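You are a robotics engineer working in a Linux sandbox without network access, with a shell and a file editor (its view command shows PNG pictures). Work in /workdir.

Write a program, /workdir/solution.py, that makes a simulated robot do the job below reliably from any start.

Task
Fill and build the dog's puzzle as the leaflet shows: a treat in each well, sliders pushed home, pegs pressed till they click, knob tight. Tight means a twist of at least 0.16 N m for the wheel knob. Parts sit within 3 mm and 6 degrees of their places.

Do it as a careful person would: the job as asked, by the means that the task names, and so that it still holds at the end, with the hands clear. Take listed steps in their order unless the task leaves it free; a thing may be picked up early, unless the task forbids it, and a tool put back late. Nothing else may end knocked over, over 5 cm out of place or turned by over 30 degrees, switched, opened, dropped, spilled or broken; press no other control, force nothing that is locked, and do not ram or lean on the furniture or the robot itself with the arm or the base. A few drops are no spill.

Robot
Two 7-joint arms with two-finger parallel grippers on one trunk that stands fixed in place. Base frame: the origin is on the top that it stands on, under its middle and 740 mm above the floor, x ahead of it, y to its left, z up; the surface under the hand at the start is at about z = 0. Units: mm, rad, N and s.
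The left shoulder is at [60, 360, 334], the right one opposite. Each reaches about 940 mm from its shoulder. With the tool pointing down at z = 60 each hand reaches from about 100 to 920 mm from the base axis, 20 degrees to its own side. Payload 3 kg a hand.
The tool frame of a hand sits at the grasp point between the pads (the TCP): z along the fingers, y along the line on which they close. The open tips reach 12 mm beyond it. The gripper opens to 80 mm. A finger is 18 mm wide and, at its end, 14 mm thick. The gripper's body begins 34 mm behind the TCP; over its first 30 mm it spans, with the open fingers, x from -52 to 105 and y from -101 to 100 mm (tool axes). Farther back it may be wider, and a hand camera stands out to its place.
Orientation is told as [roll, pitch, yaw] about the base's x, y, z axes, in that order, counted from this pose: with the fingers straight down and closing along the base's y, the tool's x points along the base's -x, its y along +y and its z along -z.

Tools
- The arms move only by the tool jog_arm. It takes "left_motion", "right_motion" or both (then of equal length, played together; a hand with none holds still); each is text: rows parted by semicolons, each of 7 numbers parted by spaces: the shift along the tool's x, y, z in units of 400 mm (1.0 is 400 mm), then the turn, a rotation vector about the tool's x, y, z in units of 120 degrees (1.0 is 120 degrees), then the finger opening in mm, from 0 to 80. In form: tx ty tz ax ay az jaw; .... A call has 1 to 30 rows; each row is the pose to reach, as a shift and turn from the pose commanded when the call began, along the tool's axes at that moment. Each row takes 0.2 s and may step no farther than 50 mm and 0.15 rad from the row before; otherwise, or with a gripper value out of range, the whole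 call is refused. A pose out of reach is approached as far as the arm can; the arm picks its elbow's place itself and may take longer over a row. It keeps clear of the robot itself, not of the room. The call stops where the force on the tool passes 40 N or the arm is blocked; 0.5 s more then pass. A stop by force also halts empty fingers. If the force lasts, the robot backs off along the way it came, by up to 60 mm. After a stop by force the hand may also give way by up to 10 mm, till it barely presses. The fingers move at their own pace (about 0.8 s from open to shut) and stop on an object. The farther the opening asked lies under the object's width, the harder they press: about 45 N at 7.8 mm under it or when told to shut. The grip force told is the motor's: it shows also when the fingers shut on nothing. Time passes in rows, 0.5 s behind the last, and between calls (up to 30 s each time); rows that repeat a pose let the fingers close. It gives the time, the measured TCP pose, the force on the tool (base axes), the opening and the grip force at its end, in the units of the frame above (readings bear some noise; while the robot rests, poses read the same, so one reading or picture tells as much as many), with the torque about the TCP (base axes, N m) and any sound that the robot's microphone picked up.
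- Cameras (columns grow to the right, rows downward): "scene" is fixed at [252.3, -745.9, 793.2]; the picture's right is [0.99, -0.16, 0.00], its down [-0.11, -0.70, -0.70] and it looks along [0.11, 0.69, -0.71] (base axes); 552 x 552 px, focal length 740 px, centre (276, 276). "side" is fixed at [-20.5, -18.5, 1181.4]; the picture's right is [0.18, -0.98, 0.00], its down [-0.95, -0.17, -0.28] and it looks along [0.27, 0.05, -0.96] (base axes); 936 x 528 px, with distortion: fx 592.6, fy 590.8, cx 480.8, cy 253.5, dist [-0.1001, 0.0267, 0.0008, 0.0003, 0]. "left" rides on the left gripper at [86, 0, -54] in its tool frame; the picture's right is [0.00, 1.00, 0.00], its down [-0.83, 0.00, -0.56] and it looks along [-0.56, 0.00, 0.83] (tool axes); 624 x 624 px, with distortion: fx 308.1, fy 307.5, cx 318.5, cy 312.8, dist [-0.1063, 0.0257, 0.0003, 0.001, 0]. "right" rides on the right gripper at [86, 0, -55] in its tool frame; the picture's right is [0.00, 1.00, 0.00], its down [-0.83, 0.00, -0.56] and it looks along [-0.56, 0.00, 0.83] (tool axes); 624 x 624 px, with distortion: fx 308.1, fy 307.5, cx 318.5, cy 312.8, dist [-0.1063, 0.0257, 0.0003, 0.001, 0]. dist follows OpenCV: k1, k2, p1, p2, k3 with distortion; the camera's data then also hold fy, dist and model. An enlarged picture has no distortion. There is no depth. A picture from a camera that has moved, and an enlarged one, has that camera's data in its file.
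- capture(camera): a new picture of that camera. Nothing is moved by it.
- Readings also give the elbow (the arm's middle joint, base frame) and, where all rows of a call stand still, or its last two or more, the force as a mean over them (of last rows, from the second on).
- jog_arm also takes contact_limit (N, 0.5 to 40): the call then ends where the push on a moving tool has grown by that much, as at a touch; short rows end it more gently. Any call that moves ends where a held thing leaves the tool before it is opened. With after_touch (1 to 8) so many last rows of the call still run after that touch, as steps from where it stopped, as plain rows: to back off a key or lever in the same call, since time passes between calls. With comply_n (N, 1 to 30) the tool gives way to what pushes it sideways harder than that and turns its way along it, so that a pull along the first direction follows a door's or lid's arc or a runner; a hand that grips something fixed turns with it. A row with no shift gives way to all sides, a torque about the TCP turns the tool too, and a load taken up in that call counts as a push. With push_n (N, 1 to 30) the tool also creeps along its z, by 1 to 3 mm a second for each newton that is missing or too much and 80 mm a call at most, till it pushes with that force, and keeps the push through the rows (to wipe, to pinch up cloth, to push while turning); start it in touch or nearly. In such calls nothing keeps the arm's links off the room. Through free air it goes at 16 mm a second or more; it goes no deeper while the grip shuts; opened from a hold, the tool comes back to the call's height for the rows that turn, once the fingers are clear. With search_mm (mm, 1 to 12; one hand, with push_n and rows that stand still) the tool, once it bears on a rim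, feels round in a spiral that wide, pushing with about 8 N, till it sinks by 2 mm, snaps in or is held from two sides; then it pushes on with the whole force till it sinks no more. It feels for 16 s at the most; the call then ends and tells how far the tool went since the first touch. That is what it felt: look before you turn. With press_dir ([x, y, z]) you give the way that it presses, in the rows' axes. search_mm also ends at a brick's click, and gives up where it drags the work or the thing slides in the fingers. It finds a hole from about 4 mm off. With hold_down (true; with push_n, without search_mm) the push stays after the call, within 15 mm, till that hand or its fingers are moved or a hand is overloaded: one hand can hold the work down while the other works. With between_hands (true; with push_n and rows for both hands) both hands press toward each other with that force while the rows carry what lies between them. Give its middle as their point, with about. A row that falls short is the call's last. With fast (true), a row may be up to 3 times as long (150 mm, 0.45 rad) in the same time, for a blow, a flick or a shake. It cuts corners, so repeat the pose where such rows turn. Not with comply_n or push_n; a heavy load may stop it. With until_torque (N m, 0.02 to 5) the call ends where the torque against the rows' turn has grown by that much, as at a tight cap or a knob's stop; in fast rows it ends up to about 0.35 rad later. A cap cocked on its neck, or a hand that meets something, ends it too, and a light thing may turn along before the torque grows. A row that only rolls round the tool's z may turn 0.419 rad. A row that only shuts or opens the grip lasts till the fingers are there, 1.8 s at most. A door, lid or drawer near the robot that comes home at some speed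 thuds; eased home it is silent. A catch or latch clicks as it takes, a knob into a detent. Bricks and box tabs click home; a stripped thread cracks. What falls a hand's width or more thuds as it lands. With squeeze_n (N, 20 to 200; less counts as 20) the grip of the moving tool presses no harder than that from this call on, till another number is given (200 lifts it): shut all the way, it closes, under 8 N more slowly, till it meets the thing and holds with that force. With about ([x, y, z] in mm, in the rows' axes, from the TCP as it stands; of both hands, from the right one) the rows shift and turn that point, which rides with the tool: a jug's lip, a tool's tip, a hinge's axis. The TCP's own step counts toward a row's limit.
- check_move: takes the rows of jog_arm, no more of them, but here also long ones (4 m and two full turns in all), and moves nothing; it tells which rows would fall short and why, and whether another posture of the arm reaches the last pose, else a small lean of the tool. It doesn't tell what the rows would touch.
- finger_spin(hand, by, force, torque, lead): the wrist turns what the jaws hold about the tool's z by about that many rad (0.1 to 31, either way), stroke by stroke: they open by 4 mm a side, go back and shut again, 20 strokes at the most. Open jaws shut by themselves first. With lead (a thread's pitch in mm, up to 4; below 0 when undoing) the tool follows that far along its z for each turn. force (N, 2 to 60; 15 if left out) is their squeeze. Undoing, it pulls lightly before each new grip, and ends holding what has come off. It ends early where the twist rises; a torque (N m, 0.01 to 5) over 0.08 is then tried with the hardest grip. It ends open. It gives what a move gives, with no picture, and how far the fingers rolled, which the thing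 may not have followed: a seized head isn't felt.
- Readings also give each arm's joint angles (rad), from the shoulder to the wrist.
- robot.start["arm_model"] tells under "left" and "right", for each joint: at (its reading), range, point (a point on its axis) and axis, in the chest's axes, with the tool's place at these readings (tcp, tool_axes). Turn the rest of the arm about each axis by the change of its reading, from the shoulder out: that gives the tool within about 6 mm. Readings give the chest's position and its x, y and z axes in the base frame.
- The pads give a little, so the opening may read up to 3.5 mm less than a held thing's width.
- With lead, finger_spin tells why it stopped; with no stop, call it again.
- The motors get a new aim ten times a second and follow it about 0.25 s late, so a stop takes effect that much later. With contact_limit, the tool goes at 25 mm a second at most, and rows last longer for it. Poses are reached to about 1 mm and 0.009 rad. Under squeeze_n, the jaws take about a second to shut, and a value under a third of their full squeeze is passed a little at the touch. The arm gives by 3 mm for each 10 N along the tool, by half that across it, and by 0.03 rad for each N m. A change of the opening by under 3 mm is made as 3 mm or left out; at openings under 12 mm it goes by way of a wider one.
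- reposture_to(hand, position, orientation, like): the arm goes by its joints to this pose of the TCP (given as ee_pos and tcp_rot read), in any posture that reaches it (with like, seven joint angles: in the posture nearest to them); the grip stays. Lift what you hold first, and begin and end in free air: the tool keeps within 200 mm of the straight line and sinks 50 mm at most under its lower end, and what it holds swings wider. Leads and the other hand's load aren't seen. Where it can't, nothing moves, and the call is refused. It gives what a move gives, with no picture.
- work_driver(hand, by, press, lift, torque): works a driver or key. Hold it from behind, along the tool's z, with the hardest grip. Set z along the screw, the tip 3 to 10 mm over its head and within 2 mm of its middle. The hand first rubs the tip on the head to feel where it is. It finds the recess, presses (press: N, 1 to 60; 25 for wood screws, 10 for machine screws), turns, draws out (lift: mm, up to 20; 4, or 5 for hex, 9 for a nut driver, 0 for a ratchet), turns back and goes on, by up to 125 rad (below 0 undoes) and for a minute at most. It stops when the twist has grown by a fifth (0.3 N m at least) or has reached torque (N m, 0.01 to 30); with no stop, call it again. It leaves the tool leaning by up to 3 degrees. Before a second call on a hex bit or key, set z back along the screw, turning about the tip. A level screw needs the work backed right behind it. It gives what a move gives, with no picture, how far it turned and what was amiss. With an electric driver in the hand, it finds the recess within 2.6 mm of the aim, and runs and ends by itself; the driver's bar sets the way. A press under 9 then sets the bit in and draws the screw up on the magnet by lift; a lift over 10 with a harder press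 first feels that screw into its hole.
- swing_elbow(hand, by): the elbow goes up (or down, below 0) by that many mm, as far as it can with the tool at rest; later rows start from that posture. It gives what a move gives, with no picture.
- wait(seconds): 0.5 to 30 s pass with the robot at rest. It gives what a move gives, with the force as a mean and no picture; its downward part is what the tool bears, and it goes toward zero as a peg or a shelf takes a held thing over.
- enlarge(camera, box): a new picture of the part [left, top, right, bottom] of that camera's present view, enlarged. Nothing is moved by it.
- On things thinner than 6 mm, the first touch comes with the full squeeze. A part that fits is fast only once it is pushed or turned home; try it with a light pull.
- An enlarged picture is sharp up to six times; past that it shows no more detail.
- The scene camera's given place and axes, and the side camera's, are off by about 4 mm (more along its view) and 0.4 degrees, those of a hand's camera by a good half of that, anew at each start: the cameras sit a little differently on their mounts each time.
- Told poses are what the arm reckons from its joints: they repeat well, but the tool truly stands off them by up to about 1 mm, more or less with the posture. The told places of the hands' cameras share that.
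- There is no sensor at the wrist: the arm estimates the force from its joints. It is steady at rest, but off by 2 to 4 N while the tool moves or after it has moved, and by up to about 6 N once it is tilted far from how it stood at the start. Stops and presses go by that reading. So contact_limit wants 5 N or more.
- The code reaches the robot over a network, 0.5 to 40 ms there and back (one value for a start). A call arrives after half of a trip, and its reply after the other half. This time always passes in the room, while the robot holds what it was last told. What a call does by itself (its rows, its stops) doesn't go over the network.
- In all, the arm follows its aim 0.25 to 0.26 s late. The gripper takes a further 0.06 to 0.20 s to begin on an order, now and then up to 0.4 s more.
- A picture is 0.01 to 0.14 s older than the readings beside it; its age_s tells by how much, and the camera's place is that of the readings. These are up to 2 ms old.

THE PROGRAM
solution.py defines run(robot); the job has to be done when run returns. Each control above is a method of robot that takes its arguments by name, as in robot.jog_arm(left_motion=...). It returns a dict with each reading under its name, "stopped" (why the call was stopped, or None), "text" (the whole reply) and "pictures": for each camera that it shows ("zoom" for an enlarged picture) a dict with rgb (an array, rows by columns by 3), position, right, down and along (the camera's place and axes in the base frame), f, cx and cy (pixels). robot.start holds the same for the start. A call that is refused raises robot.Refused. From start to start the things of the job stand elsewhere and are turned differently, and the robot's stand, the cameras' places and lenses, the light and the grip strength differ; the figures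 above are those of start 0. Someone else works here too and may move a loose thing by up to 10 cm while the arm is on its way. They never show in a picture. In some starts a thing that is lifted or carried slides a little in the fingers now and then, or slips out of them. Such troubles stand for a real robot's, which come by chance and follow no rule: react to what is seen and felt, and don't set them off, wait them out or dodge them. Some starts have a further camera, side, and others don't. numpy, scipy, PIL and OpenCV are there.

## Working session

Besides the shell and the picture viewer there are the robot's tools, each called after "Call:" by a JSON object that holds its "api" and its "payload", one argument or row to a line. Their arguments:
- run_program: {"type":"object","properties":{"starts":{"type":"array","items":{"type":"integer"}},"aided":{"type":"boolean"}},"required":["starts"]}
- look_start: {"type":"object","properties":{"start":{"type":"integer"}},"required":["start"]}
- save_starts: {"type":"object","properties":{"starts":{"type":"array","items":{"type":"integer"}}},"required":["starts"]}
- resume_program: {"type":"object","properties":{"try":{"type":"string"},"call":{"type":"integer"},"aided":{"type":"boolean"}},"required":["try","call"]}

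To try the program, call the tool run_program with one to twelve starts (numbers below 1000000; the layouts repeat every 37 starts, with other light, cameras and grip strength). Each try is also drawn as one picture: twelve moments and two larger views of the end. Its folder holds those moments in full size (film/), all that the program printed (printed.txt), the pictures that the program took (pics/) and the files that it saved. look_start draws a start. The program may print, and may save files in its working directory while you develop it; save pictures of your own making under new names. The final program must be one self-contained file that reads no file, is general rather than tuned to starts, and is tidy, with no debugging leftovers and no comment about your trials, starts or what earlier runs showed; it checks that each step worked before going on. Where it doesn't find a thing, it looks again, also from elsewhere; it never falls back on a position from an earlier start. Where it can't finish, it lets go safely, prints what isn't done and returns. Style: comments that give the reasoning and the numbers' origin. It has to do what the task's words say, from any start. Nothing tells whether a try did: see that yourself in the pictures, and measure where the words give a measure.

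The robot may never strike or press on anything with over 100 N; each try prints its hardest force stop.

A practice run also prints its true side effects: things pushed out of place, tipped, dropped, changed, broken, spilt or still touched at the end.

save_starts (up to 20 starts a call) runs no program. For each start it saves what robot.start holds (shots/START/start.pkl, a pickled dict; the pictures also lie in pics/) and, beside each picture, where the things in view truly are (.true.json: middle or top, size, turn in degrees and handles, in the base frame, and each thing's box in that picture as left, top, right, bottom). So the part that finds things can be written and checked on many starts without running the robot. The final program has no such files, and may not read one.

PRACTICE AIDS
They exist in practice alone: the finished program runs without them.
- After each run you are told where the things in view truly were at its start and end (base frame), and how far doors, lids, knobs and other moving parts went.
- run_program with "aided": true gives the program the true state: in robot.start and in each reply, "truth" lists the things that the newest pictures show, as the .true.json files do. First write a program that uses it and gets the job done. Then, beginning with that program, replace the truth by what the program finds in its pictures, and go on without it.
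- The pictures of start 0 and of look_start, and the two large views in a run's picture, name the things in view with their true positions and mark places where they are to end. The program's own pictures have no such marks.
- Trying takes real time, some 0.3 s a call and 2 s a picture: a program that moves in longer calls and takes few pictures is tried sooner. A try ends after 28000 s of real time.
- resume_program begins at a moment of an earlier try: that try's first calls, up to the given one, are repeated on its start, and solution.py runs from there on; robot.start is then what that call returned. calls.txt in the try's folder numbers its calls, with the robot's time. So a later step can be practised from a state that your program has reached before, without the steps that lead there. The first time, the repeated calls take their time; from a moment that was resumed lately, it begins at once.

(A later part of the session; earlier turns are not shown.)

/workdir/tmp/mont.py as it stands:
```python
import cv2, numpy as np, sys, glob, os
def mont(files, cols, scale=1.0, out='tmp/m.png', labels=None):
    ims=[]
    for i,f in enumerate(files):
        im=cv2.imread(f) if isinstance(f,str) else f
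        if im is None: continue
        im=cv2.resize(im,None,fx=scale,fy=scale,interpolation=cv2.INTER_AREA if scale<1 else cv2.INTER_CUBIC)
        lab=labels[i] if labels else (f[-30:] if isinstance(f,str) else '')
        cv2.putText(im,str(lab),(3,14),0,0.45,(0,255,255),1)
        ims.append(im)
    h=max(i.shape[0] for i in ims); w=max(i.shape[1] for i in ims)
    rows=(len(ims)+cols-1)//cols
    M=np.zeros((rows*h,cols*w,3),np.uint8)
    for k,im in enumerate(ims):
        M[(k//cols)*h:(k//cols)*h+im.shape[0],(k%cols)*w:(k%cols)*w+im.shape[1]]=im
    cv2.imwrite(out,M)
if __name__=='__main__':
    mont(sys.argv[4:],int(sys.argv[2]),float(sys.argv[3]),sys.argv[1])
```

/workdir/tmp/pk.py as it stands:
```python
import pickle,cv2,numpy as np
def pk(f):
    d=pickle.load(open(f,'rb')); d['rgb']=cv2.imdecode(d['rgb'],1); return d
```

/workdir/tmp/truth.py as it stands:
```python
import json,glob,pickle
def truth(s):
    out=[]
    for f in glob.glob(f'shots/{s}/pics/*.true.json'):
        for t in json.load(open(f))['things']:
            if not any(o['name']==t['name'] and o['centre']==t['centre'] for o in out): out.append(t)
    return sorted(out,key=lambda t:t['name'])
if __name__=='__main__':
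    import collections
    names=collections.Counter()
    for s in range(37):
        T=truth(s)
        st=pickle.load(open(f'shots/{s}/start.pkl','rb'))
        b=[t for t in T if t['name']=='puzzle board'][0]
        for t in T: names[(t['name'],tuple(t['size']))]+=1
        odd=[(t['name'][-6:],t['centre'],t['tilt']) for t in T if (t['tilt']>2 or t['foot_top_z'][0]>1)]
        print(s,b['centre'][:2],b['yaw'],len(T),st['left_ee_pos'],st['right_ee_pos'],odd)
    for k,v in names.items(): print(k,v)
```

```bash
cd /workdir; cat src/j_job.py; cat dev/wrap.py; cat tmp/k5.py
```

```text
# ---------------------------------------------------------------------------------------------
# The leaflet's steps
# ---------------------------------------------------------------------------------------------

@dataclass
class Place:
    """Where a part belongs: its foot in the board's frame."""
    name: str
    kind: Kind
    home: tuple
    entry: tuple  # where the hand lets it go, to be screwed, pushed or pressed home from there
    rim: float  # the height at which it may first touch something on its way down

    def thing(self, foot):
        return Thing(self.kind, self.kind.resting(foot, np.eye(3), foot[2]))


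def leaflet_places():
    """In the leaflet's order. The wheel's window lies over the far well, along the board's y."""
    def place(name, kind, home, rim, entry=None):
        return Place(name, KINDS[kind], home, entry or home, rim)

    lips, sides = 41.0, list(zip(("first", "second"), CHANNELS))
    stack = BOARD_TOP + np.cumsum([0, WHEEL.height, COLLAR.height])
    return [
        *(place(f"treat {number}", "treat", (*well, WELL_FLOOR), lips)
          for number, well in enumerate(WELLS, 1)),
        place("wheel", "wheel", (*POST, stack[0]), POST_TOP),
        place("collar", "collar", (*POST, stack[1]), POST_TOP),
        place("knob", "knob", (*POST, stack[2]), POST_TOP, (*POST, 70.0)),  # the thread's start
        # A slider drops in where the channel has no lips, short of the peg's hole.
        *(place(f"{side} slider", "slider", (x, SLIDER_HOME, BOARD_TOP), lips, (x, -45, BOARD_TOP))
          for side, x in sides),
        # A peg's 12 mm shank goes in freely but for the last 5.6 mm.
        *(place(f"{side} peg", "peg", (x, PEG_HOLE, BOARD_TOP - 12), lips,
                (x, PEG_HOLE, BOARD_TOP - 6)) for side, x in sides),
        *(place(f"{colour} cone", f"{colour} cone", (*well, BOARD_TOP - 7), BOARD_TOP)
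          for colour, well in CONE_WELLS.items()),
    ]


PLACES = leaflet_places()
TRIES = 8
KNOB_TORQUE = 0.25  # N m: the 0.16 asked for, and half as much again for the reading's error
KNOB_PITCH = 1.25


class Job(Worker):
    """Does the leaflet's steps and checks each of them."""

    def __init__(self, robot):
        super().__init__(robot)
        self.done = set()

    def goal(self, place):
        board, name = self.scene.board, place.kind.name
        goal = Goal(board.to_base(place.entry), board.yaw if place.kind.period else None)
        if name == "treat":
            # The fingers don't fit into a well, so a treat is let go in the well's mouth, or
            # between the lips of a channel, and falls the rest.
            goal.slack = BOARD_TOP + 6 - WELL_FLOOR
        elif name == "peg":
            goal.slack = 1.5
        elif name == "knob":  # the wrist has to turn it about its own axis
            goal.leans, goal.slop = (0, 0), 0.04
        return goal

    def fetch(self, place):
        """Gives a hand that holds the place's part in a way that suits the place."""
        for hand in self.hands:
            if hand.load:
                return hand
        kind, goal = place.kind, self.goal(place)
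        if not any(thing.kind is kind for thing in self.scene.loose):
            self.search(kind)
        things = [thing for thing in self.scene.loose if thing.kind is kind]
        if not things:
            raise Trouble(f"no {kind.name} is to be seen")
        plans = [self.planner(thing).plan(thing, goal, direct_only=True) for thing in things]
        thing = things[np.argmin([plan.cost if plan else math.inf for plan in plans])]
        for _ in range(4):
            hand, stop = self.take(thing, goal)
            if stop is None:
                return hand
            thing = self.set_down(hand, stop)
        raise Trouble(f"the {kind.name} can't be turned the right way")

    def feel_in(self, hand):
        """The part has met the rim: a light push in a spiral finds the way in."""
        hand.go(hold=1, push_n=8, search_mm=3.5, press_dir=(hand.aim_axes.T @ -UP).tolist())
        self.check_grip(hand)

    def insert(self, hand, place, last_resort):
        put = self.bring(hand, lambda: self.goal(place), on_board=True)
        name, seat = place.kind.name, put.tool.middle[2]
        off_axis = np.linalg.norm(hand.load.pose.middle[:2])
        if name == "knob" and off_axis > 1.5:
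            raise Misfit(f"the knob sits {off_axis:.1f} mm off the wrist's axis")
        foot = hand.load.kind.resting(put.tool.middle, np.eye(3), 0).middle[2]
        foot = put.tool.to_base(hand.load.pose.middle)[2] - foot
        short = self.lower(hand, put.tool, seat + max(0, place.rim - foot) + 4)
        # The spiral can turn the wheel, whose window matters, so that gets a new look first.
        if short > 1.5 and name != "treat" and (name != "wheel" or last_resort):
            self.feel_in(hand)
            short = hand.position[2] - seat
        if short > 2.0:
            raise Trouble(f"the {name} stays {short:.0f} mm above its seat")
        self.scene.placed[place.name] = place.thing(place.entry)
        if name == "knob":  # half a turn makes the thread take before the fingers let go
            hand.go(hold=1, push_n=6)
            hand.load = None
            hand.call("finger_spin", by=3.0, force=15, torque=KNOB_TORQUE, lead=KNOB_PITCH)
            hand.jaw = hand.gap
            self.rise(hand, put.hover)
        else:
            self.let_go(hand, put.hover)
        return hand

    def measure(self, place, hand=None, view=None):
        """Looks at a part on the board and gives its pose in the board's frame.

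        A part that is not seen at its place counts as lost, to be searched for again.
        """
        scene, shape = self.scene, place.kind.shape
        for _ in range(3):
            thing = Thing(place.kind, scene.placed[place.name].pose.carried_by(scene.board))
            hand = hand or self.viewpoint(thing.pose.middle + shape.height / 2 * UP)
            view = view or self.see_board(hand)
            if view:
                thing = Thing(place.kind, scene.placed[place.name].pose.carried_by(scene.board))
                top = thing.pose.to_base(shape.rings[-1] * [0.75, 0.75, 1])
                steep = unit(view.camera.middle - thing.pose.middle)[2] > 0.7
                if steep and view.shows(top).all():
                    break
            hand = view = None
        else:
            raise Trouble(f"the {place.name} can't be checked")
        zoom = hand.zoom(view, thing.pose.middle, shape)
        freedom = shifts(2 * X_AXIS, 2 * Y_AXIS) + (swings(0.1 * UP) if place.kind.period else [])
        covers = [body for other in scene.placed_things() for body in other.bodies()
                  if apart(other.pose.middle, thing.pose.middle) < 5
                  and other.foot > thing.foot + 1]
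        pose, score = fit([zoom], shape, thing.pose, freedom, (5, 2), covers,
                          above=min(BOARD_TOP + 0.5, top[0, 2] - 3))
        top += pose.middle - thing.pose.middle
        labels = zoom.labels[tuple(np.rint(zoom.project(top)).astype(int).clip(0, 623).T[::-1])]
        colour = made_of(labels, *place.kind.materials).mean()
        self.note("measure", place.name, score, colour, pose.seen_from(scene.board))
        if score < 0.2 or (score < 0.4 and colour < 0.5):
            del scene.placed[place.name]
            raise Trouble(f"the {place.name} is not seen in its place")
        return pose.seen_from(scene.board)

    def finger_stance(self, points, axes, without=None):
        """The best way to hold the shut fingers at the first of these TCP places, and on at
        the others; points has one row of places for each of the axes."""
        placed = self.scene.placed
        kept, options = placed.pop(without, None), []
        planner = self.planner()
        if kept:
            placed[without] = kept
        for hand in self.hands:
            along = [planner.stances(hand, row, axes, 0, 0, 0.5) for row in points]
            options += [(max(stance.cost for stance in way) + way[0].effort, way)
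                        for way in zip(*along) if all(way)]
        return min(options, key=lambda option: option[0])[1] if options else None

    def reach_with_fingers(self, ways, without):
        """Brings shut fingers above the start of the best of the ways, which follow the board."""
        looker = None
        for _ in range(10):
            way = self.finger_stance(*ways(), without)
            if not way:
                break
            if way[0].hand is looker and way[0].is_near():
                return way
            if self.approach(way[0], 0):
                looker = way[0].hand if self.see_board(way[0].hand) else None
        raise Trouble(f"no hand reaches the {without}")

    def push_home(self, place, seen):
        """Pushes a slider by its handle from behind, which leaves it free to follow its rails."""
        x, handle = place.home[0], 12.8
        tips = BOARD_TOP + 14.5  # over the lips, and 12 mm down the handle

        def ways():
            board = self.scene.board
            axes = np.array([attitude(board.yaw + quarter * math.pi / 2, lean)
                             for quarter in range(4) for lean in GRIP_LEANS[[0, 1, 2, 3, 6]]])
            pads = np.einsum("nij,mj->nmi", axes, box((-9, 9), (-14, 14), spread(-9, 12)))
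            heights = tips - pads[..., 2].min(1)
            bearing = pads[..., 2] + heights[:, None] < BOARD_TOP + SLIDER.height
            lead = np.where(bearing, pads @ board.axes[:, 1], -np.inf).max(1)
            return [board.to_base(np.column_stack([0 * lead + x, y - handle - lead, heights]))
                    for y in (seen.middle[1] - 5, SLIDER_HOME)], axes

        start, end = self.reach_with_fingers(ways, place.name)
        hand, forward = start.hand, self.scene.board.axes[:, 1]
        if self.lower(hand, start.tool, start.tool.middle[2] + 18) > 2:
            raise Trouble(f"the fingers met something behind the {place.name}")
        # The board itself slides at 8 N, so the last stretch is slow and ends at a touch.
        if apart(start.tool.middle, end.tool.middle) > 8:
            hand.go(end.tool.middle - 4 * forward, step=5, touching=True, contact_limit=GUARD)
        hand.go(end.tool.middle + 1.2 * forward, step=1, touching=True, contact_limit=5)
        reached = SLIDER_HOME + min(0, (hand.position - end.tool.middle) @ forward)
        self.scene.placed[place.name] = place.thing((x, reached, BOARD_TOP))
        hand.go(hand.aim - 5 * forward)
        self.rise(hand, end.hover)
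        return hand

    def press_home(self, place):
        """Presses a peg on its top till it clicks."""
        top = np.array(place.entry) + PEG.height * UP

        def ways():
            leans = [lean for _ in YAWS for lean in GRIP_LEANS[:3]]
            axes = np.array([attitude(YAWS[k // 3], lean) for k, lean in enumerate(leans)])
            tips = np.array([[-9.0 * (lean > 0), 0, 12] for lean in leans])  # what touches first
            start = self.scene.board.to_base(top) - np.einsum("nij,nj->ni", axes, tips)
            return [start + 2 * UP, start - 6 * UP], axes

        start, end = self.reach_with_fingers(ways, place.name)
        hand = start.hand
        if self.lower(hand, start.tool, start.tool.middle[2] + 12) > 2:
            raise Trouble(f"the {place.name} stands too high to be in its hole")
        # The arm gives 3 mm for 10 N: aiming 6 mm under the seat presses with 20 N at the end
        # and with more before the click. The deeper aim comes close to the 40 N stop.
        for depth in (6, 10):
            reply = hand.go(end.tool.middle - depth * UP, step=1.5, touching=True)
            home = "snap" in reply["text"] or hand.position[2] < end.tool.middle[2] + 1
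            if home or reply["stopped"]:
                break
        self.note("press", place.name, reply["text"], hand.position - end.tool.middle, hand.force)
        self.rise(hand, start.hover)
        if not home:
            raise Trouble(f"the {place.name} did not click")
        self.scene.placed[place.name] = place.thing(place.home)
        return hand

    def regrip(self, place):
        """Brings open fingers straight down round a part that is on the post."""
        looker = None
        for _ in range(10):
            kept = self.scene.placed.pop(place.name)
            grips = self.planner().grips(Thing(place.kind, kept.pose.carried_by(self.scene.board)))
            self.scene.placed[place.name] = kept
            grip = next((grip for grip in grips if grip.tool.axes[2, 2] < -0.999), None)
            if grip is None:
                break
            if grip.hand is looker and grip.is_near():
                if self.lower(looker, grip.tool, POST_TOP + 35) > 2:
                    raise Trouble(f"the fingers met something beside the {place.name}")
                return grip
            if self.approach(grip, grip.width + APPROACH):
                looker = grip.hand if self.see_board(grip.hand) else None
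        raise Trouble(f"no hand reaches the {place.name} from straight above")

    def turn_wheel(self, place, seen):
        grip = self.regrip(place)
        hand = grip.hand
        hand.width = grip.width
        hand.go(jaw=0, touching=True, squeeze_n=20)
        hand.go(axes=turn_z(-seen.yaw) @ hand.aim_axes, touching=True)
        self.let_go(hand, grip.hover)
        return hand

    def tighten(self, place):
        """Screws the knob down its 8 mm of thread, some six turns, till the twist rises."""
        grip = self.regrip(place)
        hand = grip.hand
        hand.go(touching=True, squeeze_n=200)  # the last turn needs the hardest grip
        for _ in range(4):
            reply = hand.call("finger_spin", by=31.0, force=15, torque=KNOB_TORQUE, lead=KNOB_PITCH)
            self.note("spin", reply["text"], hand.position - grip.tool.middle)
            if "twist" in (reply["stopped"] or ""):
                break
        tight = "twist" in (reply["stopped"] or "")
        hand.jaw = min(80, hand.gap)
        self.rise(hand, grip.hover)
        if not tight:
            raise Trouble("the knob did not get tight")
        self.scene.placed[place.name] = place.thing(place.home)
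        return hand

    def fill(self, place, attempt):
        """One step of the leaflet, taken up wherever an earlier attempt left it."""
        hand, name = None, place.kind.name
        if place.name not in self.scene.placed:
            hand = self.insert(self.fetch(place), place, last_resort=attempt >= 3)
        seen = self.measure(place, hand)
        for _ in range(3):
            if name == "slider" and seen.middle[1] < SLIDER_HOME - 1.8:
                hand = self.push_home(place, seen)
            elif name == "wheel" and abs(seen.yaw) > 0.05:  # half of the 6 degrees allowed
                hand = self.turn_wheel(place, seen)
            elif name in ("peg", "knob") and self.scene.placed[place.name].foot > place.home[2] + 1:
                hand = self.press_home(place) if name == "peg" else self.tighten(place)
            else:
                break
            seen = self.measure(place, hand)
        # A part that sits too high also seems shifted, by half as much, to a slanting camera.
        off = apart(seen.middle, place.home)
        if off > (4.5 if name == "treat" else 2.5):
            raise Trouble(f"the {place.name} is {off:.1f} mm off its place")

    def persist(self, what, step):
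        """Runs a step till it works. Nothing is assumed after trouble: the next try looks anew."""
        for attempt in range(TRIES):
            try:
                return step(attempt)
            except (Trouble, self.link.robot.Refused) as trouble:
                print(f"{what}: {trouble}")
                self.tidy_up(isinstance(trouble, Misfit))
        raise Trouble(f"{what} failed {TRIES} times")

    def tidy_up(self, unload):
        try:
            self.recover()
            for hand in self.hands:
                if hand.load and unload:
                    self.set_down(hand)
        except (Trouble, self.link.robot.Refused) as trouble:
            print(trouble)

    def note(self, *what):
        pass

    def work(self):
        self.persist("looking round", lambda attempt: self.get_bearings(25.0 * (attempt % 4)))
        for place in PLACES:
            self.persist(place.name, lambda attempt: self.fill(place, attempt))
            self.done.add(place.name)


def run(robot):
    job = Job(robot)
    try:
        job.work()
    except Trouble as trouble:
        print(f"Giving up: {trouble}")
    finally:
        job.tidy_up(unload=True)
        for hand in job.hands:
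            job.park(hand)
    left = [place.name for place in PLACES if place.name not in job.done]
    print("Not done: " + ", ".join(left) if left else "The puzzle is filled and built.")


# ======================= development wrapper =======================
import sys, pickle, time, traceback
_N=[0]; _K={}
def _t(): return _K['link'].readings['clock']
def _r(x,n=1): return np.round(np.asarray(x,float),n).tolist()
def _ps(p): return f"{_r(p.middle)} yaw {math.degrees(p.yaw):.1f} tilt {math.degrees(p.tilt):.0f} dir {math.degrees(heading(p.axes[:,2])):.0f}"
def _tool(p):
    y,l=yaw_and_lean(p.axes); return f"{_r(p.middle)} yaw {math.degrees(y):.0f} lean {math.degrees(l):.0f}"
def _log(*a): print(f"[{_t():6.1f}]",*[(_ps(x) if isinstance(x,Pose) else round(float(x),2) if isinstance(x,(float,np.floating)) else _r(x) if isinstance(x,np.ndarray) else _short(x) if isinstance(x,str) else x) for x in a])
def _short(t):
    return ' | '.join(l for l in t.split('\n') if not l.startswith(('left_','right_','chest','clock')) and 'joints allow' not in l)[:300]
def _truth(name,near):
    key={'treat':'treat','wheel':'window wheel'}.get(name,name)
    T=sorted([t for t in _K['link'].readings.get('truth') or [] if key in t['name']],key=lambda t:apart(t['centre'],near))[:1]
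    return [(t['centre'],t['yaw'],t['tilt']) for t in T]
_li=Link.__init__
def _linit(s,robot): _li(s,robot); _K['link']=s
Link.__init__=_linit
_lc=Link.call
def _lcall(s,tool,**a):
    r=_lc(s,tool,**a); _K['calls']=_K.get('calls',0)+1
    if tool not in('capture','enlarge'):
        t=_short(r['text']); t=' | '.join(p for p in t.split(' | ') if not p.startswith('stops so far'))
        h=a.get('hand') or ('left' if 'left_motion' in a else 'right')
        if t or tool!='jog_arm': _log('      call',tool,h,{k:v for k,v in a.items() if 'motion' not in k and k not in('like','hand')},t,'at',r[h+'_ee_pos'],'F',r[h+'_contact_force'],'q3',r[h+'_joint angles'][2])
    return r
Link.call=_lcall
_hd=Hand.developed
def _dev(s,p,measure_wood=False):
    v=_hd(s,p,measure_wood); _N[0]+=1; v.n=_N[0]
    if SAVE:
        d={k:x for k,x in p.items() if k!='rgb'}; L=s.link.readings
        d.update(ee=L[s.name+'_ee_pos'],rot=L[s.name+'_tcp_rot'],gap=s.gap,mount=s.mount,wood=s.wood,hand=s.name,jpg=cv2.imencode('.jpg',p['rgb'][...,::-1],[1,95])[1])
        pickle.dump(d,open(f'v{_N[0]:03d}.pkl','wb'))
    return v
Hand.developed=_dev
_loc=locate
def locate(view,kind,guess,floors,least,known=None):
    t0=time.process_time(); t=_loc(view,kind,guess,floors,least,known)
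    _log('   locate',f'v{view.n}',kind.name,np.asarray(guess),'->',*((t.pose,t.edges,t.cover,_truth(kind.name,t.pose.middle)) if t else (None,)),f'{time.process_time()-t0:.1f}s')
    _K.setdefault('loc',[]).append((view.n,kind.name,np.asarray(guess),floors,(known.middle,known.axes) if known else None,(t.pose.middle,t.pose.axes) if t else None))
    pickle.dump(_K['loc'],open('loc.pkl','wb'))
    return t
_fb=Scene.fit_board
def _fitb(s,views,board,covers=()):
    b,sc=_fb(s,views,board,covers); _log('   board',[v.n for v in views],b.middle[:2],math.degrees(b.yaw),'score',sc,'moved',(b.middle-board.middle)[:2],_truth('board',b.middle)); return b,sc
Scene.fit_board=_fitb
_ft=fit
def fit(*a,**k):
    r=_ft(*a,**k); _K['score']=r[1]; return r
def _wrap(cls,name,before=None,after=None):
    f=getattr(cls,name)
    def g(s,*a,**k):
        x=before(s,*a,**k) if before else None
        r=f(s,*a,**k)
        if after: after(s,r,x,*a,**k)
        return r
    setattr(cls,name,g)
_wrap(Worker,'see_load',lambda s,h,v:h.load.pose,lambda s,r,x,h,v:_log('   load',f'v{_N[0]}',h.load.pose.middle,'change',h.load.pose.middle-x.middle,np.degrees(rotvec_of(h.load.pose.axes@x.axes.T)),'score',_K['score'],'base',h.carried.pose,_truth(h.load.kind.name,h.position)))
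_wrap(Worker,'approach',None,lambda s,r,x,st,*a:_log('  approach',st.hand.name,_tool(st.tool),'hover',st.hover,'cost',st.cost,'ok' if r else 'REFUSED','q3',st.hand.read('joint angles')[2]))
_wrap(Worker,'lower',None,lambda s,r,x,h,tool,c:_log('  lower',h.name,'err',h.position-tool.middle,'F',h.force))
_wrap(Worker,'grip',None,lambda s,r,x,p,t:_log('  grip',t.kind.name,'gap',p.grip.hand.gap,'load',p.grip.hand.load.pose.middle,'' if p.square else 'RESCUE'))
_wrap(Worker,'calibrate',None,lambda s,r,x,h:_log('calibrated',h.name,_r(h.mount[:3]),_r(np.degrees(h.mount[3:]),2),s.scene.board))
_wrap(Job,'fill',lambda s,p,a:_log('====',p.name,'attempt',a,'call',_K.get('calls')))
_pl=Planner.plan
def _plan(s,thing,goal,direct_only=False):
    t0=time.process_time(); r=_pl(s,thing,goal,direct_only)
    if not direct_only: _log('  plan',thing.kind.name,thing.pose,'->',r and (round(r.cost,2),r.grip.hand.name,r.stop and (_r(r.stop.foot),r.stop.tilt,r.stop.heading)),f'{time.process_time()-t0:.1f}s')
    return r
Planner.plan=_plan
Job.note=lambda s,*a:_log('  note',f'v{_N[0]}',*a,*( _truth(a[1].split(' ',1)[-1] if 'treat' not in a[1] else 'treat',s.scene.board.to_base(a[-1].middle)) if a[0]=='measure' else ()))
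def _dump(s,name='scene.pkl'):
    S=s.scene; P=lambda p:p and (p.middle,p.axes)
    pickle.dump(dict(table=np.packbits(S.table),board=P(S.board),pad=P(S.pad),rack=P(S.rack),leaflet=S.leaflet,loose=[(t.kind.name,P(t.pose)) for t in S.loose],placed={k:(t.kind.name,P(t.pose)) for k,t in S.placed.items()},mounts=[h.mount for h in s.hands],woods=[h.wood for h in s.hands]),open(name,'wb'))
_wrap(Worker,'get_bearings',None,lambda s,r,x,*a:(_dump(s),_log('missing',{k.name:s.scene.missing(k) for k in KINDS.values() if s.scene.missing(k)})))
_wrap(Job,'fill',lambda s,p,a:_dump(s,f"scene_{p.name.replace(' ','_')}.pkl"))
_run=run
def run(robot):
    out=sys.stdout; sys.stdout=open('log.txt','w',buffering=1)
    try: MAIN(robot)
    except Exception: traceback.print_exc(file=sys.stdout); traceback.print_exc(file=out)
    _log('end')
    sys.stdout=out
    print(''.join(l for l in open('log.txt') if not l.startswith('['))[-1200:],'t',_t())
SAVE=True; MAIN=_run
from vz import *
import re
def cases():
    for s in(0,2,9,17):
        run=f'019_start{s}'; kind=None; seats={h:camera_seat(vstart(s,h)) for h in('left','right')}
        for l in open(f'/workdir/runs/{run}/log.txt'):
            m=re.search(r'grip (.*?) gap',l)
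            if m: kind=m[1]
            m=re.search(r'load v(\d+) .*base (\[.*?\]) yaw (\S+) tilt (\S+) dir (\S+) \[\((\[.*?\]), (\S+), (\S+)\)\]',l)
            if m and float(m[8])<(20 if (s,m[1])==(17,'96') else 1) and np.linalg.norm(np.array(eval(m[6]))-eval(m[2]))<12:
                v=vn(run,int(m[1])); v=vn(run,int(m[1]),seats[v.d['hand']])
                yield s,int(m[1]),KINDS[kind],v,Pose(np.array(eval(m[6]),float),turn_z(math.radians(float(m[3])) if KINDS[kind].period else 0))
def see(v,shape,prior,gain=0.03):
    y=v.tool.axes[:,1]; sight=unit(prior.middle-v.camera.middle)
    S=np.eye(3)-(1-v.gap/22)*np.outer(y,y)*(shape is TREAT); prior=Pose(prior.middle,S@prior.axes)
    across=shifts(2*np.cross(y,sight),0.4*y); turns=swings(0.1*y); deep=shifts(3*sight)
    pose,score=fit([v],shape,prior,across,(3,1.5)); s0=score; tag='-'
    slid=np.linalg.norm(pose.middle-prior.middle)>1.5 or score<0.5
    trials=[('d',pose,across+deep),('t',pose,across+deep+turns)]
    if slid: trials+=[('s',prior.moved(np.r_[-sl*UP,sw*y]),across+deep+turns) for sl,sw in((5,0),(0,.3),(0,-.3))]
    for t,start,fr in trials:
        p,sc=fit([v],shape,start,fr,(4,1.5) if t!='s' else (6,2))
        if sc>score+gain: pose,score,tag=p,sc,t
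    return Pose(pose.middle,np.linalg.solve(S,pose.axes)),score,s0,tag
if __name__=='__main__':
  res={}
  for s,n,k,v,P in cases():
    y=v.tool.axes[:,1]; sight=unit(P.middle-v.camera.middle); 
    for name,tw in(('true',np.zeros(6)),('deep+5',np.r_[5*sight,0,0,0]),('deep-5',np.r_[-5*sight,0,0,0]),('up4',np.r_[4*UP,0,0,0]),('tilt12',np.r_[0,0,0,0.21*y])):
        p,sc,s0,tag=see(v,k.shape,P.moved(tw)); e=p.middle-P.middle
        res.setdefault((k.name.split()[-1],name),[]).append((np.hypot(*e[:2]),abs(e[2]),math.degrees(p.tilt),sc,tag))
        if (s,n)==(17,96) or (name=='true' and np.linalg.norm(e)>2): print(s,n,k.name,name,e.round(1),round(math.degrees(p.tilt)),round(sc,2),round(s0,2),tag)
  for key,r in sorted(res.items()):
    a=np.array([x[:4] for x in r]); print(key,len(r),'xy',np.percentile(a[:,0],[50,90,100]).round(1),'z',np.percentile(a[:,1],[50,100]).round(1),'tilt',np.percentile(a[:,2],[50,90,100]).round(),'sc',np.percentile(a[:,3],[0,50]).round(2),''.join(x[4] for x in r))
```

```bash
cd /workdir; grep -n -E "spin|press|snap|click" runs/019_start2/log.txt | cut -c1-420 | head -30; grep -n -E "slip|left the" runs/019_start0/log.txt | cut -c1-300 | head; cat tmp/vz.py | head -60; cat dev/build.sh
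```

```text
187:[ 230.8]       call jog_arm right {'push_n': 8, 'search_mm': 3.5, 'press_dir': [-0.0029999955000020256, -0.001999989666679683, 0.9999935000130417]} the right tool went since the first touch: [0.0, -0.3, -4.5] | stopped in row 2 (right hand): it sank and bears again, or is held from two sides; the commanded pose is now the measured one at [393.8, -119.4, 85.9] F [0.4, -0.4, 1.2] q3 0.2
188:[ 254.8]       call finger_spin right {'by': 3.0, 'force': 15, 'torque': 0.25, 'lead': 1.25} fingers rolled: 3.002 | strokes: 3 at [394.3, -119.9, 84.7] F [0.1, -0.7, -0.2] q3 0.18
194:[ 325.2]       call finger_spin right {'by': 31.0, 'force': 15, 'torque': 0.25, 'lead': 1.25} fingers rolled: 16.581 | strokes: 6 at [394.1, -120.6, 85.7] F [0.6, -1.1, 0.1] q3 0.02
195:[ 325.2]   note v101 spin fingers rolled: 16.581 | strokes: 6 [0.6, -1.3, -2.7]
196:[ 390.5]       call finger_spin right {'by': 31.0, 'force': 15, 'torque': 0.25, 'lead': 1.25} fingers rolled: 15.708 | strokes: 6 at [393.8, -120.7, 82.0] F [0.6, -1.1, -0.3] q3 -0.0
197:[ 390.5]   note v101 spin fingers rolled: 15.708 | strokes: 6 [0.3, -1.4, -6.4]
198:[ 415.7]       call finger_spin right {'by': 31.0, 'force': 15, 'torque': 0.25, 'lead': 1.25} fingers rolled: 2.339 | strokes: 3 | stopped: the twist at the wrist rose to the torque asked for at [393.8, -120.4, 81.1] F [-0.1, -0.1, 0.3] q3 0.26
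199:[ 415.7]   note v101 spin fingers rolled: 2.339 | strokes: 3 | stopped: the twist at the wrist rose to the torque asked for [0.3, -1.1, -7.3]
214:[ 431.2]       call jog_arm right {'push_n': 8, 'search_mm': 3.5, 'press_dir': [0.05796748680253498, -3.075763518014043e-19, 0.9983184714677964]} the right tool went since the first touch: [-0.7, 0.1, -6.8] | stopped in row 2 (right hand): it sank and bears again, or is held from two sides; the commanded pose is now the measured one at [301.7, -7.8, 53.7] F [0.7, -1.5, -0.1] q3 0.25
270:[ 524.3]       call jog_arm right {'push_n': 8, 'search_mm': 3.5, 'press_dir': [0.6373081098398596, -5.849893754501389e-20, 0.770609092297999]} right hand out of reach, approached as far as the arm can: row 2 (row 2: joint 6 at its end (1 is at the shoulder); short by 0.0 mm and 0.0 rad) at [337.8, -14.0, 100.9] F [-1.2, -2.6, 0.6] q3 1.0
289:[ 549.5]       call jog_arm right {} heard: snap at [339.1, -3.8, 63.1] F [-1.0, -1.8, 17.8] q3 -0.39
290:[ 549.5]   note v137 press first peg heard: snap [1.0, 1.4, 0.1] [-1.0, -1.8, 17.8]
341:[ 630.6]       call jog_arm left {} heard: snap at [353.6, -243.4, 64.0] F [1.2, -0.6, 12.7] q3 0.27
342:[ 630.6]   note v161 press second peg heard: snap [1.2, -1.6, 1.0] [1.2, -0.6, 12.7]
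370:[ 675.1]       call jog_arm right {'push_n': 8, 'search_mm': 3.5, 'press_dir': [-0.27539445510816624, 0.0019226613449963709, 0.9613293907236109]} the right tool went since the first touch: [-1.6, -2.1, 0.0] | stopped in row 2 (right hand): it sank and bears again, or is held from two sides; the commanded pose is now the measured one at [289.0, -127.1, 63.0] F [0.3, -0.3, 1.6] q3 2.05
31:[  55.6]       call jog_arm left {'fast': True} stopped in row 3 (left hand): the held thing left the tool; the commanded pose is now the measured one at [498.1, 148.7, 99.3] F [0.0, -0.4, -0.3] q3 0.36
32:treat 1: the treat slipped out of the fingers
154:[ 198.9]       call jog_arm right {'fast': True} stopped in row 9 (right hand): the held thing left the tool; the commanded pose is now the measured one at [175.9, -24.7, 88.3] F [-0.8, -2.0, -1.8] q3 -0.18
155:the right hand was stopped on its way: stopped in row 9 (right hand): the held thing left the tool; the commanded pose is now the measured one
158:the treat slipped out of the fingers
import sys,pickle,glob,time,json
sys.path.insert(0,'/workdir/tmp')
import os
exec(''.join(open(f).read() for f in sorted(glob.glob('/workdir/src/[a-j]_*.py'))))
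from pk import pk
from mont import mont
from truth import truth
def vpk(f,mount=None):
    d=pk(f); R=Rotation.from_euler('xyz',d['rot']).as_matrix()@FINGERS_DOWN
    v=View(d,Pose(np.array(d['ee'],float),R),d.get('gap',80),mount); v.d=d; return v
def vpng(f,wide=None,gap=80,mount=None):
    def ld(f):
        c=json.load(open(f[:-4]+'.json')); c['rgb']=cv2.imread(f)[:,:,::-1].copy(); return c
    c=ld(f); w=ld(wide) if wide else c
    A=np.array([w[k] for k in('right','down','along')]).T
    C=np.array([[0,1,0],[-0.8272,0,-0.562],[-0.562,0,0.8272]]).T
    R=Rotation.from_matrix(A@C.T).as_matrix()
    return View(c,Pose(np.array(w['position'])-R@[86,0,-54.5],R),gap,mount)
def overlay(v,items,crop=None,size=620,mask=True):
    im=v.rgb[:,:,::-1].copy()
    if mask:
        cs,_=cv2.findContours(v.free,cv2.RETR_LIST,cv2.CHAIN_APPROX_NONE); cv2.drawContours(im,cs,-1,(255,128,0),1)
    x0=y0=0; w=im.shape[0]
    if crop:
        uv=np.vstack([v.project(p.to_base(s.hull)) for s,p in items]); c=(uv.max(0)+uv.min(0))/2; w=int(max((uv.max(0)-uv.min(0)).max()*crop,20)); x0,y0=(c-w/2).astype(int)
    k=size/w
    im=cv2.warpAffine(im,np.array([[k,0,-k*x0],[0,k,-k*y0]]),(size,size),flags=cv2.INTER_CUBIC)
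    for s,p in items:
        own,t=s.edges(p.to_own(v.camera.middle)); o=np.ones(len(own)); uv=(v.project(p.to_base(own))-[x0,y0])*k
        for (a,b),oo in zip(uv,o):
            if abs(a)<5000 and abs(b)<5000: cv2.circle(im,(int(a*16),int(b*16)),14,(0,255,0) if oo else (255,255,0),-1,cv2.LINE_AA,4)
    return im
X,Y,Z=np.eye(3)
SETS=[('010',7),('010',11),('010',17),('010',19),('011',2),('011',9),('011',20),('011',24)]
def vstart(s,cam):
    st=pickle.load(open(f'/workdir/shots/{s}/start.pkl','rb'))
    R=Rotation.from_euler('xyz',st[cam+'_tcp_rot']).as_matrix()@FINGERS_DOWN
    return View(st['pictures'][cam],Pose(np.array(st[cam+'_ee_pos'],float),R),80)
def allviews(starts=True):
    mounts=pickle.load(open('/workdir/tmp/mounts.pkl','rb'))
    for run,s in SETS:
        for H in 'LR':
            for n in('s%s0','s%s1','c%s0','c%s1','c%s2'): yield s,n%H,vpk(f'/workdir/runs/{run}_start{s}/{n%H}.pkl',mounts[s,H])
    if starts:
        for s in list(range(37))+[37,74,111]:
            for cam in('left','right'): yield s,cam,vstart(s,cam)
PAL=np.array([(0,0,0),(90,130,170),(0,255,0),(0,60,110),(0,128,255),(0,0,255),(0,255,255),(255,0,0),(255,0,255),(160,160,0),(60,60,60),(255,255,255)],np.uint8)
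def vn(run,n,mount=None):
    d=pickle.load(open(f'/workdir/runs/{run}/v{n:03d}.pkl','rb')); d['rgb']=cv2.imdecode(d['jpg'],1)[...,::-1].copy()
    R=Rotation.from_euler('xyz',d['rot']).as_matrix()@FINGERS_DOWN
    v=View(d,Pose(np.array(d['ee'],float),R),d['gap'],d.get('seat') if mount is None else mount); v.d=d
    v.labels=label_materials(v,d['wood']); return v
def load_scene(f):
    d=pickle.load(open(f,'rb')); S=Scene(); P=lambda p:p and Pose(*p)
    S.table=np.unpackbits(d['table'])[:MAP.shape[0]*MAP.shape[1]].reshape(MAP.shape[:2]); S.board,S.pad,S.rack=P(d['board']),P(d['pad']),P(d['rack']); S.leaflet=d['leaflet']
    S.loose=[Thing(KINDS[k],P(p)) for k,p in d['loose']]; S.placed={n:Thing(KINDS[k],P(p)) for n,(k,p) in d['placed'].items()}; S.d=d
    return S
def draw_scene(v,S):
    im=v.rgb[...,::-1].copy()
    for b in S.bodies():
#!/bin/bash
# build.sh [extra files]: with arguments a development build, without the final one
cd /workdir; cat src/[a-z]_*.py "$@" > solution.py; python3 -m py_compile solution.py && awk 'length>100{print FILENAME": "FNR": "length}' src/*.py
```

```bash
cd /workdir; grep -v '^\[' runs/019_start0/log.txt | head -40; echo; grep -v '^\[' runs/019_start17/log.txt | head -40; cat tmp/p1.py; ls dev tmp | head -150
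```

```text
treat 1: the treat slipped out of the fingers
treat 7: the treat can't be put in its place as it is held
the right hand was stopped on its way: stopped in row 9 (right hand): the held thing left the tool; the commanded pose is now the measured one
treat 7: the treat can't be put in its place as it is held
the treat slipped out of the fingers
treat 7: the treat can't be put in its place as it is held
treat 8: the treat can't be put in its place as it is held
treat 8: it found no way there; nothing moved
treat 8: it found no way there; nothing moved
treat 8: it found no way there; nothing moved
treat 8: it found no way there; nothing moved
treat 8: it found no way there; nothing moved
treat 8: it found no way there; nothing moved
treat 8: it found no way there; nothing moved
Giving up: treat 8 failed 8 times
Not done: treat 8, wheel, collar, knob, first slider, second slider, first peg, second peg, red cone, yellow cone, blue cone

treat 8: the treat is no longer where it was seen
treat 8: the treat is no longer where it was seen
wheel: the wheel stays 42 mm above its seat
collar: the collar can't be put in its place as it is held
collar: the collar can't be put in its place as it is held
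the collar can't be put in its place as it is held
collar: the collar can't be put in its place as it is held
knob: the knob can't be put in its place as it is held
knob: the knob sits 1.8 mm off the wrist's axis
knob: the knob sits 1.7 mm off the wrist's axis
knob: the knob can't be put in its place as it is held
knob: the knob sits 1.8 mm off the wrist's axis
knob: the knob can't be put in its place as it is held
the knob can't be put in its place as it is held
knob: the knob can't be put in its place as it is held
the knob can't be put in its place as it is held
knob: the knob can't be put in its place as it is held
there is no place to set the knob down
Giving up: knob failed 8 times
there is no place to set the knob down
Not done: knob, first slider, second slider, first peg, second peg, red cone, yellow cone, blue cone
from vz import *
class Rob:
    class Refused(Exception): pass
    def __init__(s,n): s.start=pickle.load(open(f'/workdir/shots/{n%37}/start.pkl','rb'))
def tl(p):
    y,l=yaw_and_lean(p.axes); return f"z{p.middle[2]:.0f} y{math.degrees(y):.0f} l{math.degrees(l):.0f}"
def dry(f,n,verbose=True):
    job=Job(Rob(n)); S=job.scene=load_scene(f); out=[]; T=0
    for place in PLACES:
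        t0=time.process_time(); goal=job.goal(place); things=[t for t in S.loose if t.kind is place.kind]; line=''
        if not things: out.append((place.name,'MISSING',0)); S.placed[place.name]=place.thing(place.home); continue
        plans=[job.planner(t).plan(t,goal,True) for t in things]
        thing=things[np.argmin([p.cost if p else math.inf for p in plans])]
        line=f"{thing.pose.middle.round()} t{math.degrees(thing.pose.tilt):.0f}"
        for _ in range(4):
            pl=job.planner(thing).plan(thing,goal) or job.planner(thing).rescue(thing)
            if not pl: line+=' NOPLAN'; break
            if not pl.square: line+=f" PULL w{pl.grip.width:.0f}"
            c,g,stop=pl.cost,pl.grip,pl.stop; P=job.planner(thing); load=Thing(thing.kind,thing.pose.seen_from(g.tool))
            put=min(P.puts(g.hand,load,g.width,stop or goal),key=lambda s:s.cost)
            line+=f" [{c:.1f} {g.hand.name[0]} {tl(g.tool)} c{g.cost:.1f} > {tl(put.tool)} c{put.cost:.1f}{' STOP '+str(stop.foot[:2].round())+(' lying' if stop.tilt else '') if stop else ''}]"
            if not stop: break
            ax=put.tool.axes@load.pose.axes; S.loose.remove(thing)
            thing=Thing(thing.kind,thing.kind.resting(stop.foot,ax if stop.tilt or not pl.square else turn_z(heading(ax[:,0]) if thing.kind.period else 0),0)); S.loose.append(thing)
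        S.loose.remove(thing); S.placed[place.name]=place.thing(place.entry)
        if place.kind.name in('slider','peg'):
            class Stop(Exception): pass
            def rw(ways,without):
                w=job.finger_stance(*ways(),without); raise Stop(w and f"{w[0].hand.name[0]} {tl(w[0].tool)} c{max(s.cost for s in w):.1f}" or 'NOWAY')
            job.reach_with_fingers=rw
            try: job.push_home(place,place.thing(place.entry).pose) if place.kind.name=='slider' else job.press_home(place)
            except Stop as e: line+=' then '+str(e)
        S.placed[place.name]=place.thing(place.home); dt=time.process_time()-t0; T+=dt
        out.append((place.name,line,dt))
    return out,T
if __name__=='__main__':
    for run in sys.argv[2:]:
        out,T=dry(f'/workdir/runs/{run}/scene.pkl',int(run.split('start')[1]))
        print('==',run,f'{T:.0f}s',sum(l.count('STOP') for _,l,_ in out),'stops')
        for n,l,dt in out:
            if sys.argv[1]=='v' or 'NO' in l or 'MISS' in l or (sys.argv[1]=='s' and ('STOP' in l or 'PULL' in l)): print(n,l,f'{dt:.1f}s')
dev:
build.sh
m_flip.py
m_flip2.py
m_survey.py
wrap.py
x1.py
x2.py
x3.py
x4.py
xlib.py
xsurvey.py
xutil.py

tmp:
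a.py
ed.py
ed1.py
k1.py
k2.pkl
k2.py
k3.py
k4.py
k5.py
k6.py
l.txt
lg.sh
m1.png
m2.png
m3.png
m4.png
mont.py
mounts.pkl
o.png
p1.py
pics.py
pk.py
pm.py
src_019
t1.py
t10.py
t11.py
t12.py
t2.py
t3.py
t4.py
t5.py
t6.py
t7.py
t8.py
t9.py
tk.py
truth.py
u1.py
u10.py
u2.py
u3.py
u4.py
u5.py
u6.py
u7.py
u8.py
u9.py
vz.py
vz0.py
```

```bash
cd /workdir; for s in 0 2 9 17; do grep -B1 -E "  lower " runs/019_start$s/log.txt | grep -v '^--' | awk '/ call jog_arm/{c=$0} /  lower /{printf "%s %s\n", substr($0,10), (c? "STOP":""); c=""}' ; done | sed -E 's/ +lower (left|right) err//' | awk '{print}' | tr -d ',[]' | awk '{printf "%s%s ", $3, ($NF=="STOP"?"*":"")} END{print ""}'; grep -h "contact_limit" runs/019_start*/log.txt | cut -c1-330 | head -12; grep -h "board \[" runs/019_start*/log.txt | sed -E 's/.*score ([0-9.]+).*/\1/' | sort -n | awk '{a[NR]=$1} END{print a[1],a[2],a[3],a[5],a[10],a[int(NR/2)],a[NR],NR}'
```

```text
0.0 -0.4 0.6 0.1 -0.3 -0.2 -0.4 -0.6 -0.1 -0.2 -0.8 0.0 1.5 0.2 -0.0 0.0 0.4 -1.1 0.2 0.1 0.1 38.3* 0.6 0.1 -0.6 -0.6 0.1 -0.0 0.2 -1.0 0.0 0.2 0.4 0.3 0.2 0.5 0.1 0.0 -0.1 -0.3 -0.2 1.1* -0.2 -0.3 -0.1 2.3* 0.5 -0.4 7.2* 0.5 -0.7 0.6 0.1 0.0 -0.7 0.6 45.9* 0.9 0.9 -0.2 -0.5* -0.1 -0.3 -0.2 0.4 -0.6 -0.0 -0.0 -0.4 6.4* 0.1 1.1* -0.4 -0.3 -0.2 -0.2 -0.3 0.2 -0.4 0.3 0.1 1.1 0.0 0.7 0.4 0.2 -0.3 0.8 -1.1 58.3* 0.3 0.7 0.4 0.9 -0.1 0.0 0.6 -0.3 -0.1 0.5* -0.2 -0.4 0.1 0.1 -0.3 5.5* -0.5 0.2 0.9 0.4 1.5 -0.1 0.4 0.2 0.1 0.0 -0.5 -0.1 -0.3 -0.0 0.6 0.6 -0.0 -0.2 0.4 -0.2 0.1 -0.0 0.3 1.8 0.8 -0.2 0.4 -0.7 0.1 42.3* 0.7 0.2 2.6* -0.1 0.8 0.4 0.5 -0.2 3.1* 0.4 0.0 0.1 0.8 -0.2 0.2 -0.1 -0.1 0.4 
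[ 296.6]       call jog_arm left {'contact_limit': 8.0} left hand out of reach, approached as far as the arm can: row 4 (row 4: joint 3, 6 at its end (1 is at the shoulder); short by 7.0 mm and 0.017 rad) at [177.7, 13.6, 56.4] F [0.6, -0.4, 0.1] q3 2.85
[ 276.6]       call jog_arm left {'contact_limit': 8.0} stopped in row 3 (left hand): the force on the tool changed by as much as was asked; the commanded pose now lies on the row's line, as far along as the tool got at [278.6, -209.0, 93.2] F [0.2, 1.1, -0.2] q3 0.43
[ 299.5]       call jog_arm left {'contact_limit': 8.0} stopped in row 4 (left hand): the force on the tool changed by as much as was asked; the commanded pose now lies on the row's line, as far along as the tool got at [351.8, 42.8, 18.8] F [2.8, 0.3, 1.0] q3 0.35
[ 361.1]       call jog_arm left {'contact_limit': 8.0} stopped in row 3 (left hand): the force on the tool changed by as much as was asked; the commanded pose now lies on the row's line, as far along as the tool got at [361.7, 45.6, 19.5] F [1.4, 0.0, 0.1] q3 -0.64
[ 195.0]       call jog_arm right {'contact_limit': 8.0} stopped in row 10 (right hand): the force on the tool changed by as much as was asked; the commanded pose now lies on the row's line, as far along as the tool got at [395.4, -117.9, 50.9] F [0.0, -0.3, 0.9] q3 0.24
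[ 225.7]       call jog_arm right {'contact_limit': 8.0} stopped in row 2 (right hand): the force on the tool changed by as much as was asked; the commanded pose now lies on the row's line, as far along as the tool got at [393.9, -119.2, 90.7] F [0.0, -0.4, 0.4] q3 0.21
[ 428.4]       call jog_arm right {'contact_limit': 8.0} stopped in row 3 (right hand): the force on the tool changed by as much as was asked; the commanded pose now lies on the row's line, as far along as the tool got at [302.7, -7.9, 60.6] F [-0.6, -0.2, -0.8] q3 0.25
[ 511.8]       call jog_arm right {'contact_limit': 8.0} right hand out of reach, approached as far as the arm can: row 2 (row 2: joint 6 at its end (1 is at the shoulder); short by 6.0 mm and 0.0 rad) at [337.6, -13.8, 103.3] F [-2.5, -1.3, 0.3] q3 1.01
[ 571.9]       call jog_arm left {'contact_limit': 8.0} stopped in row 3 (left hand): the force on the tool changed by as much as was asked; the commanded pose now lies on the row's line, as far along as the tool got at [164.8, -4.7, 15.1] F [1.4, -0.3, 1.2] q3 0.58
[ 660.1]       call jog_arm right {'contact_limit': 8.0} stopped in row 3 (right hand): the force on the tool changed by as much as was asked; the commanded pose now lies on the row's line, as far along as the tool got at [290.4, -124.7, 67.5] F [0.5, 0.0, -0.4] q3 2.03
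[ 691.6]       call jog_arm right {'contact_limit': 8.0} stopped in row 3 (right hand): the force on the tool changed by as much as was asked; the commanded pose now lies on the row's line, as far along as the tool got at [292.9, -175.9, 63.5] F [4.2, 2.3, -0.3] q3 2.21
[ 219.0]       call jog_arm right {'contact_limit': 8.0} right hand out of reach, approached as far as the arm can: row 2 (row 2: the arm would meet the other arm; short by 7.0 mm and 0.0 rad) at [272.5, 229.4, 104.8] F [0.7, 0.4, -0.4] q3 0.74
0.32 0.34 0.35 0.41 0.52 0.81 0.95 161
```

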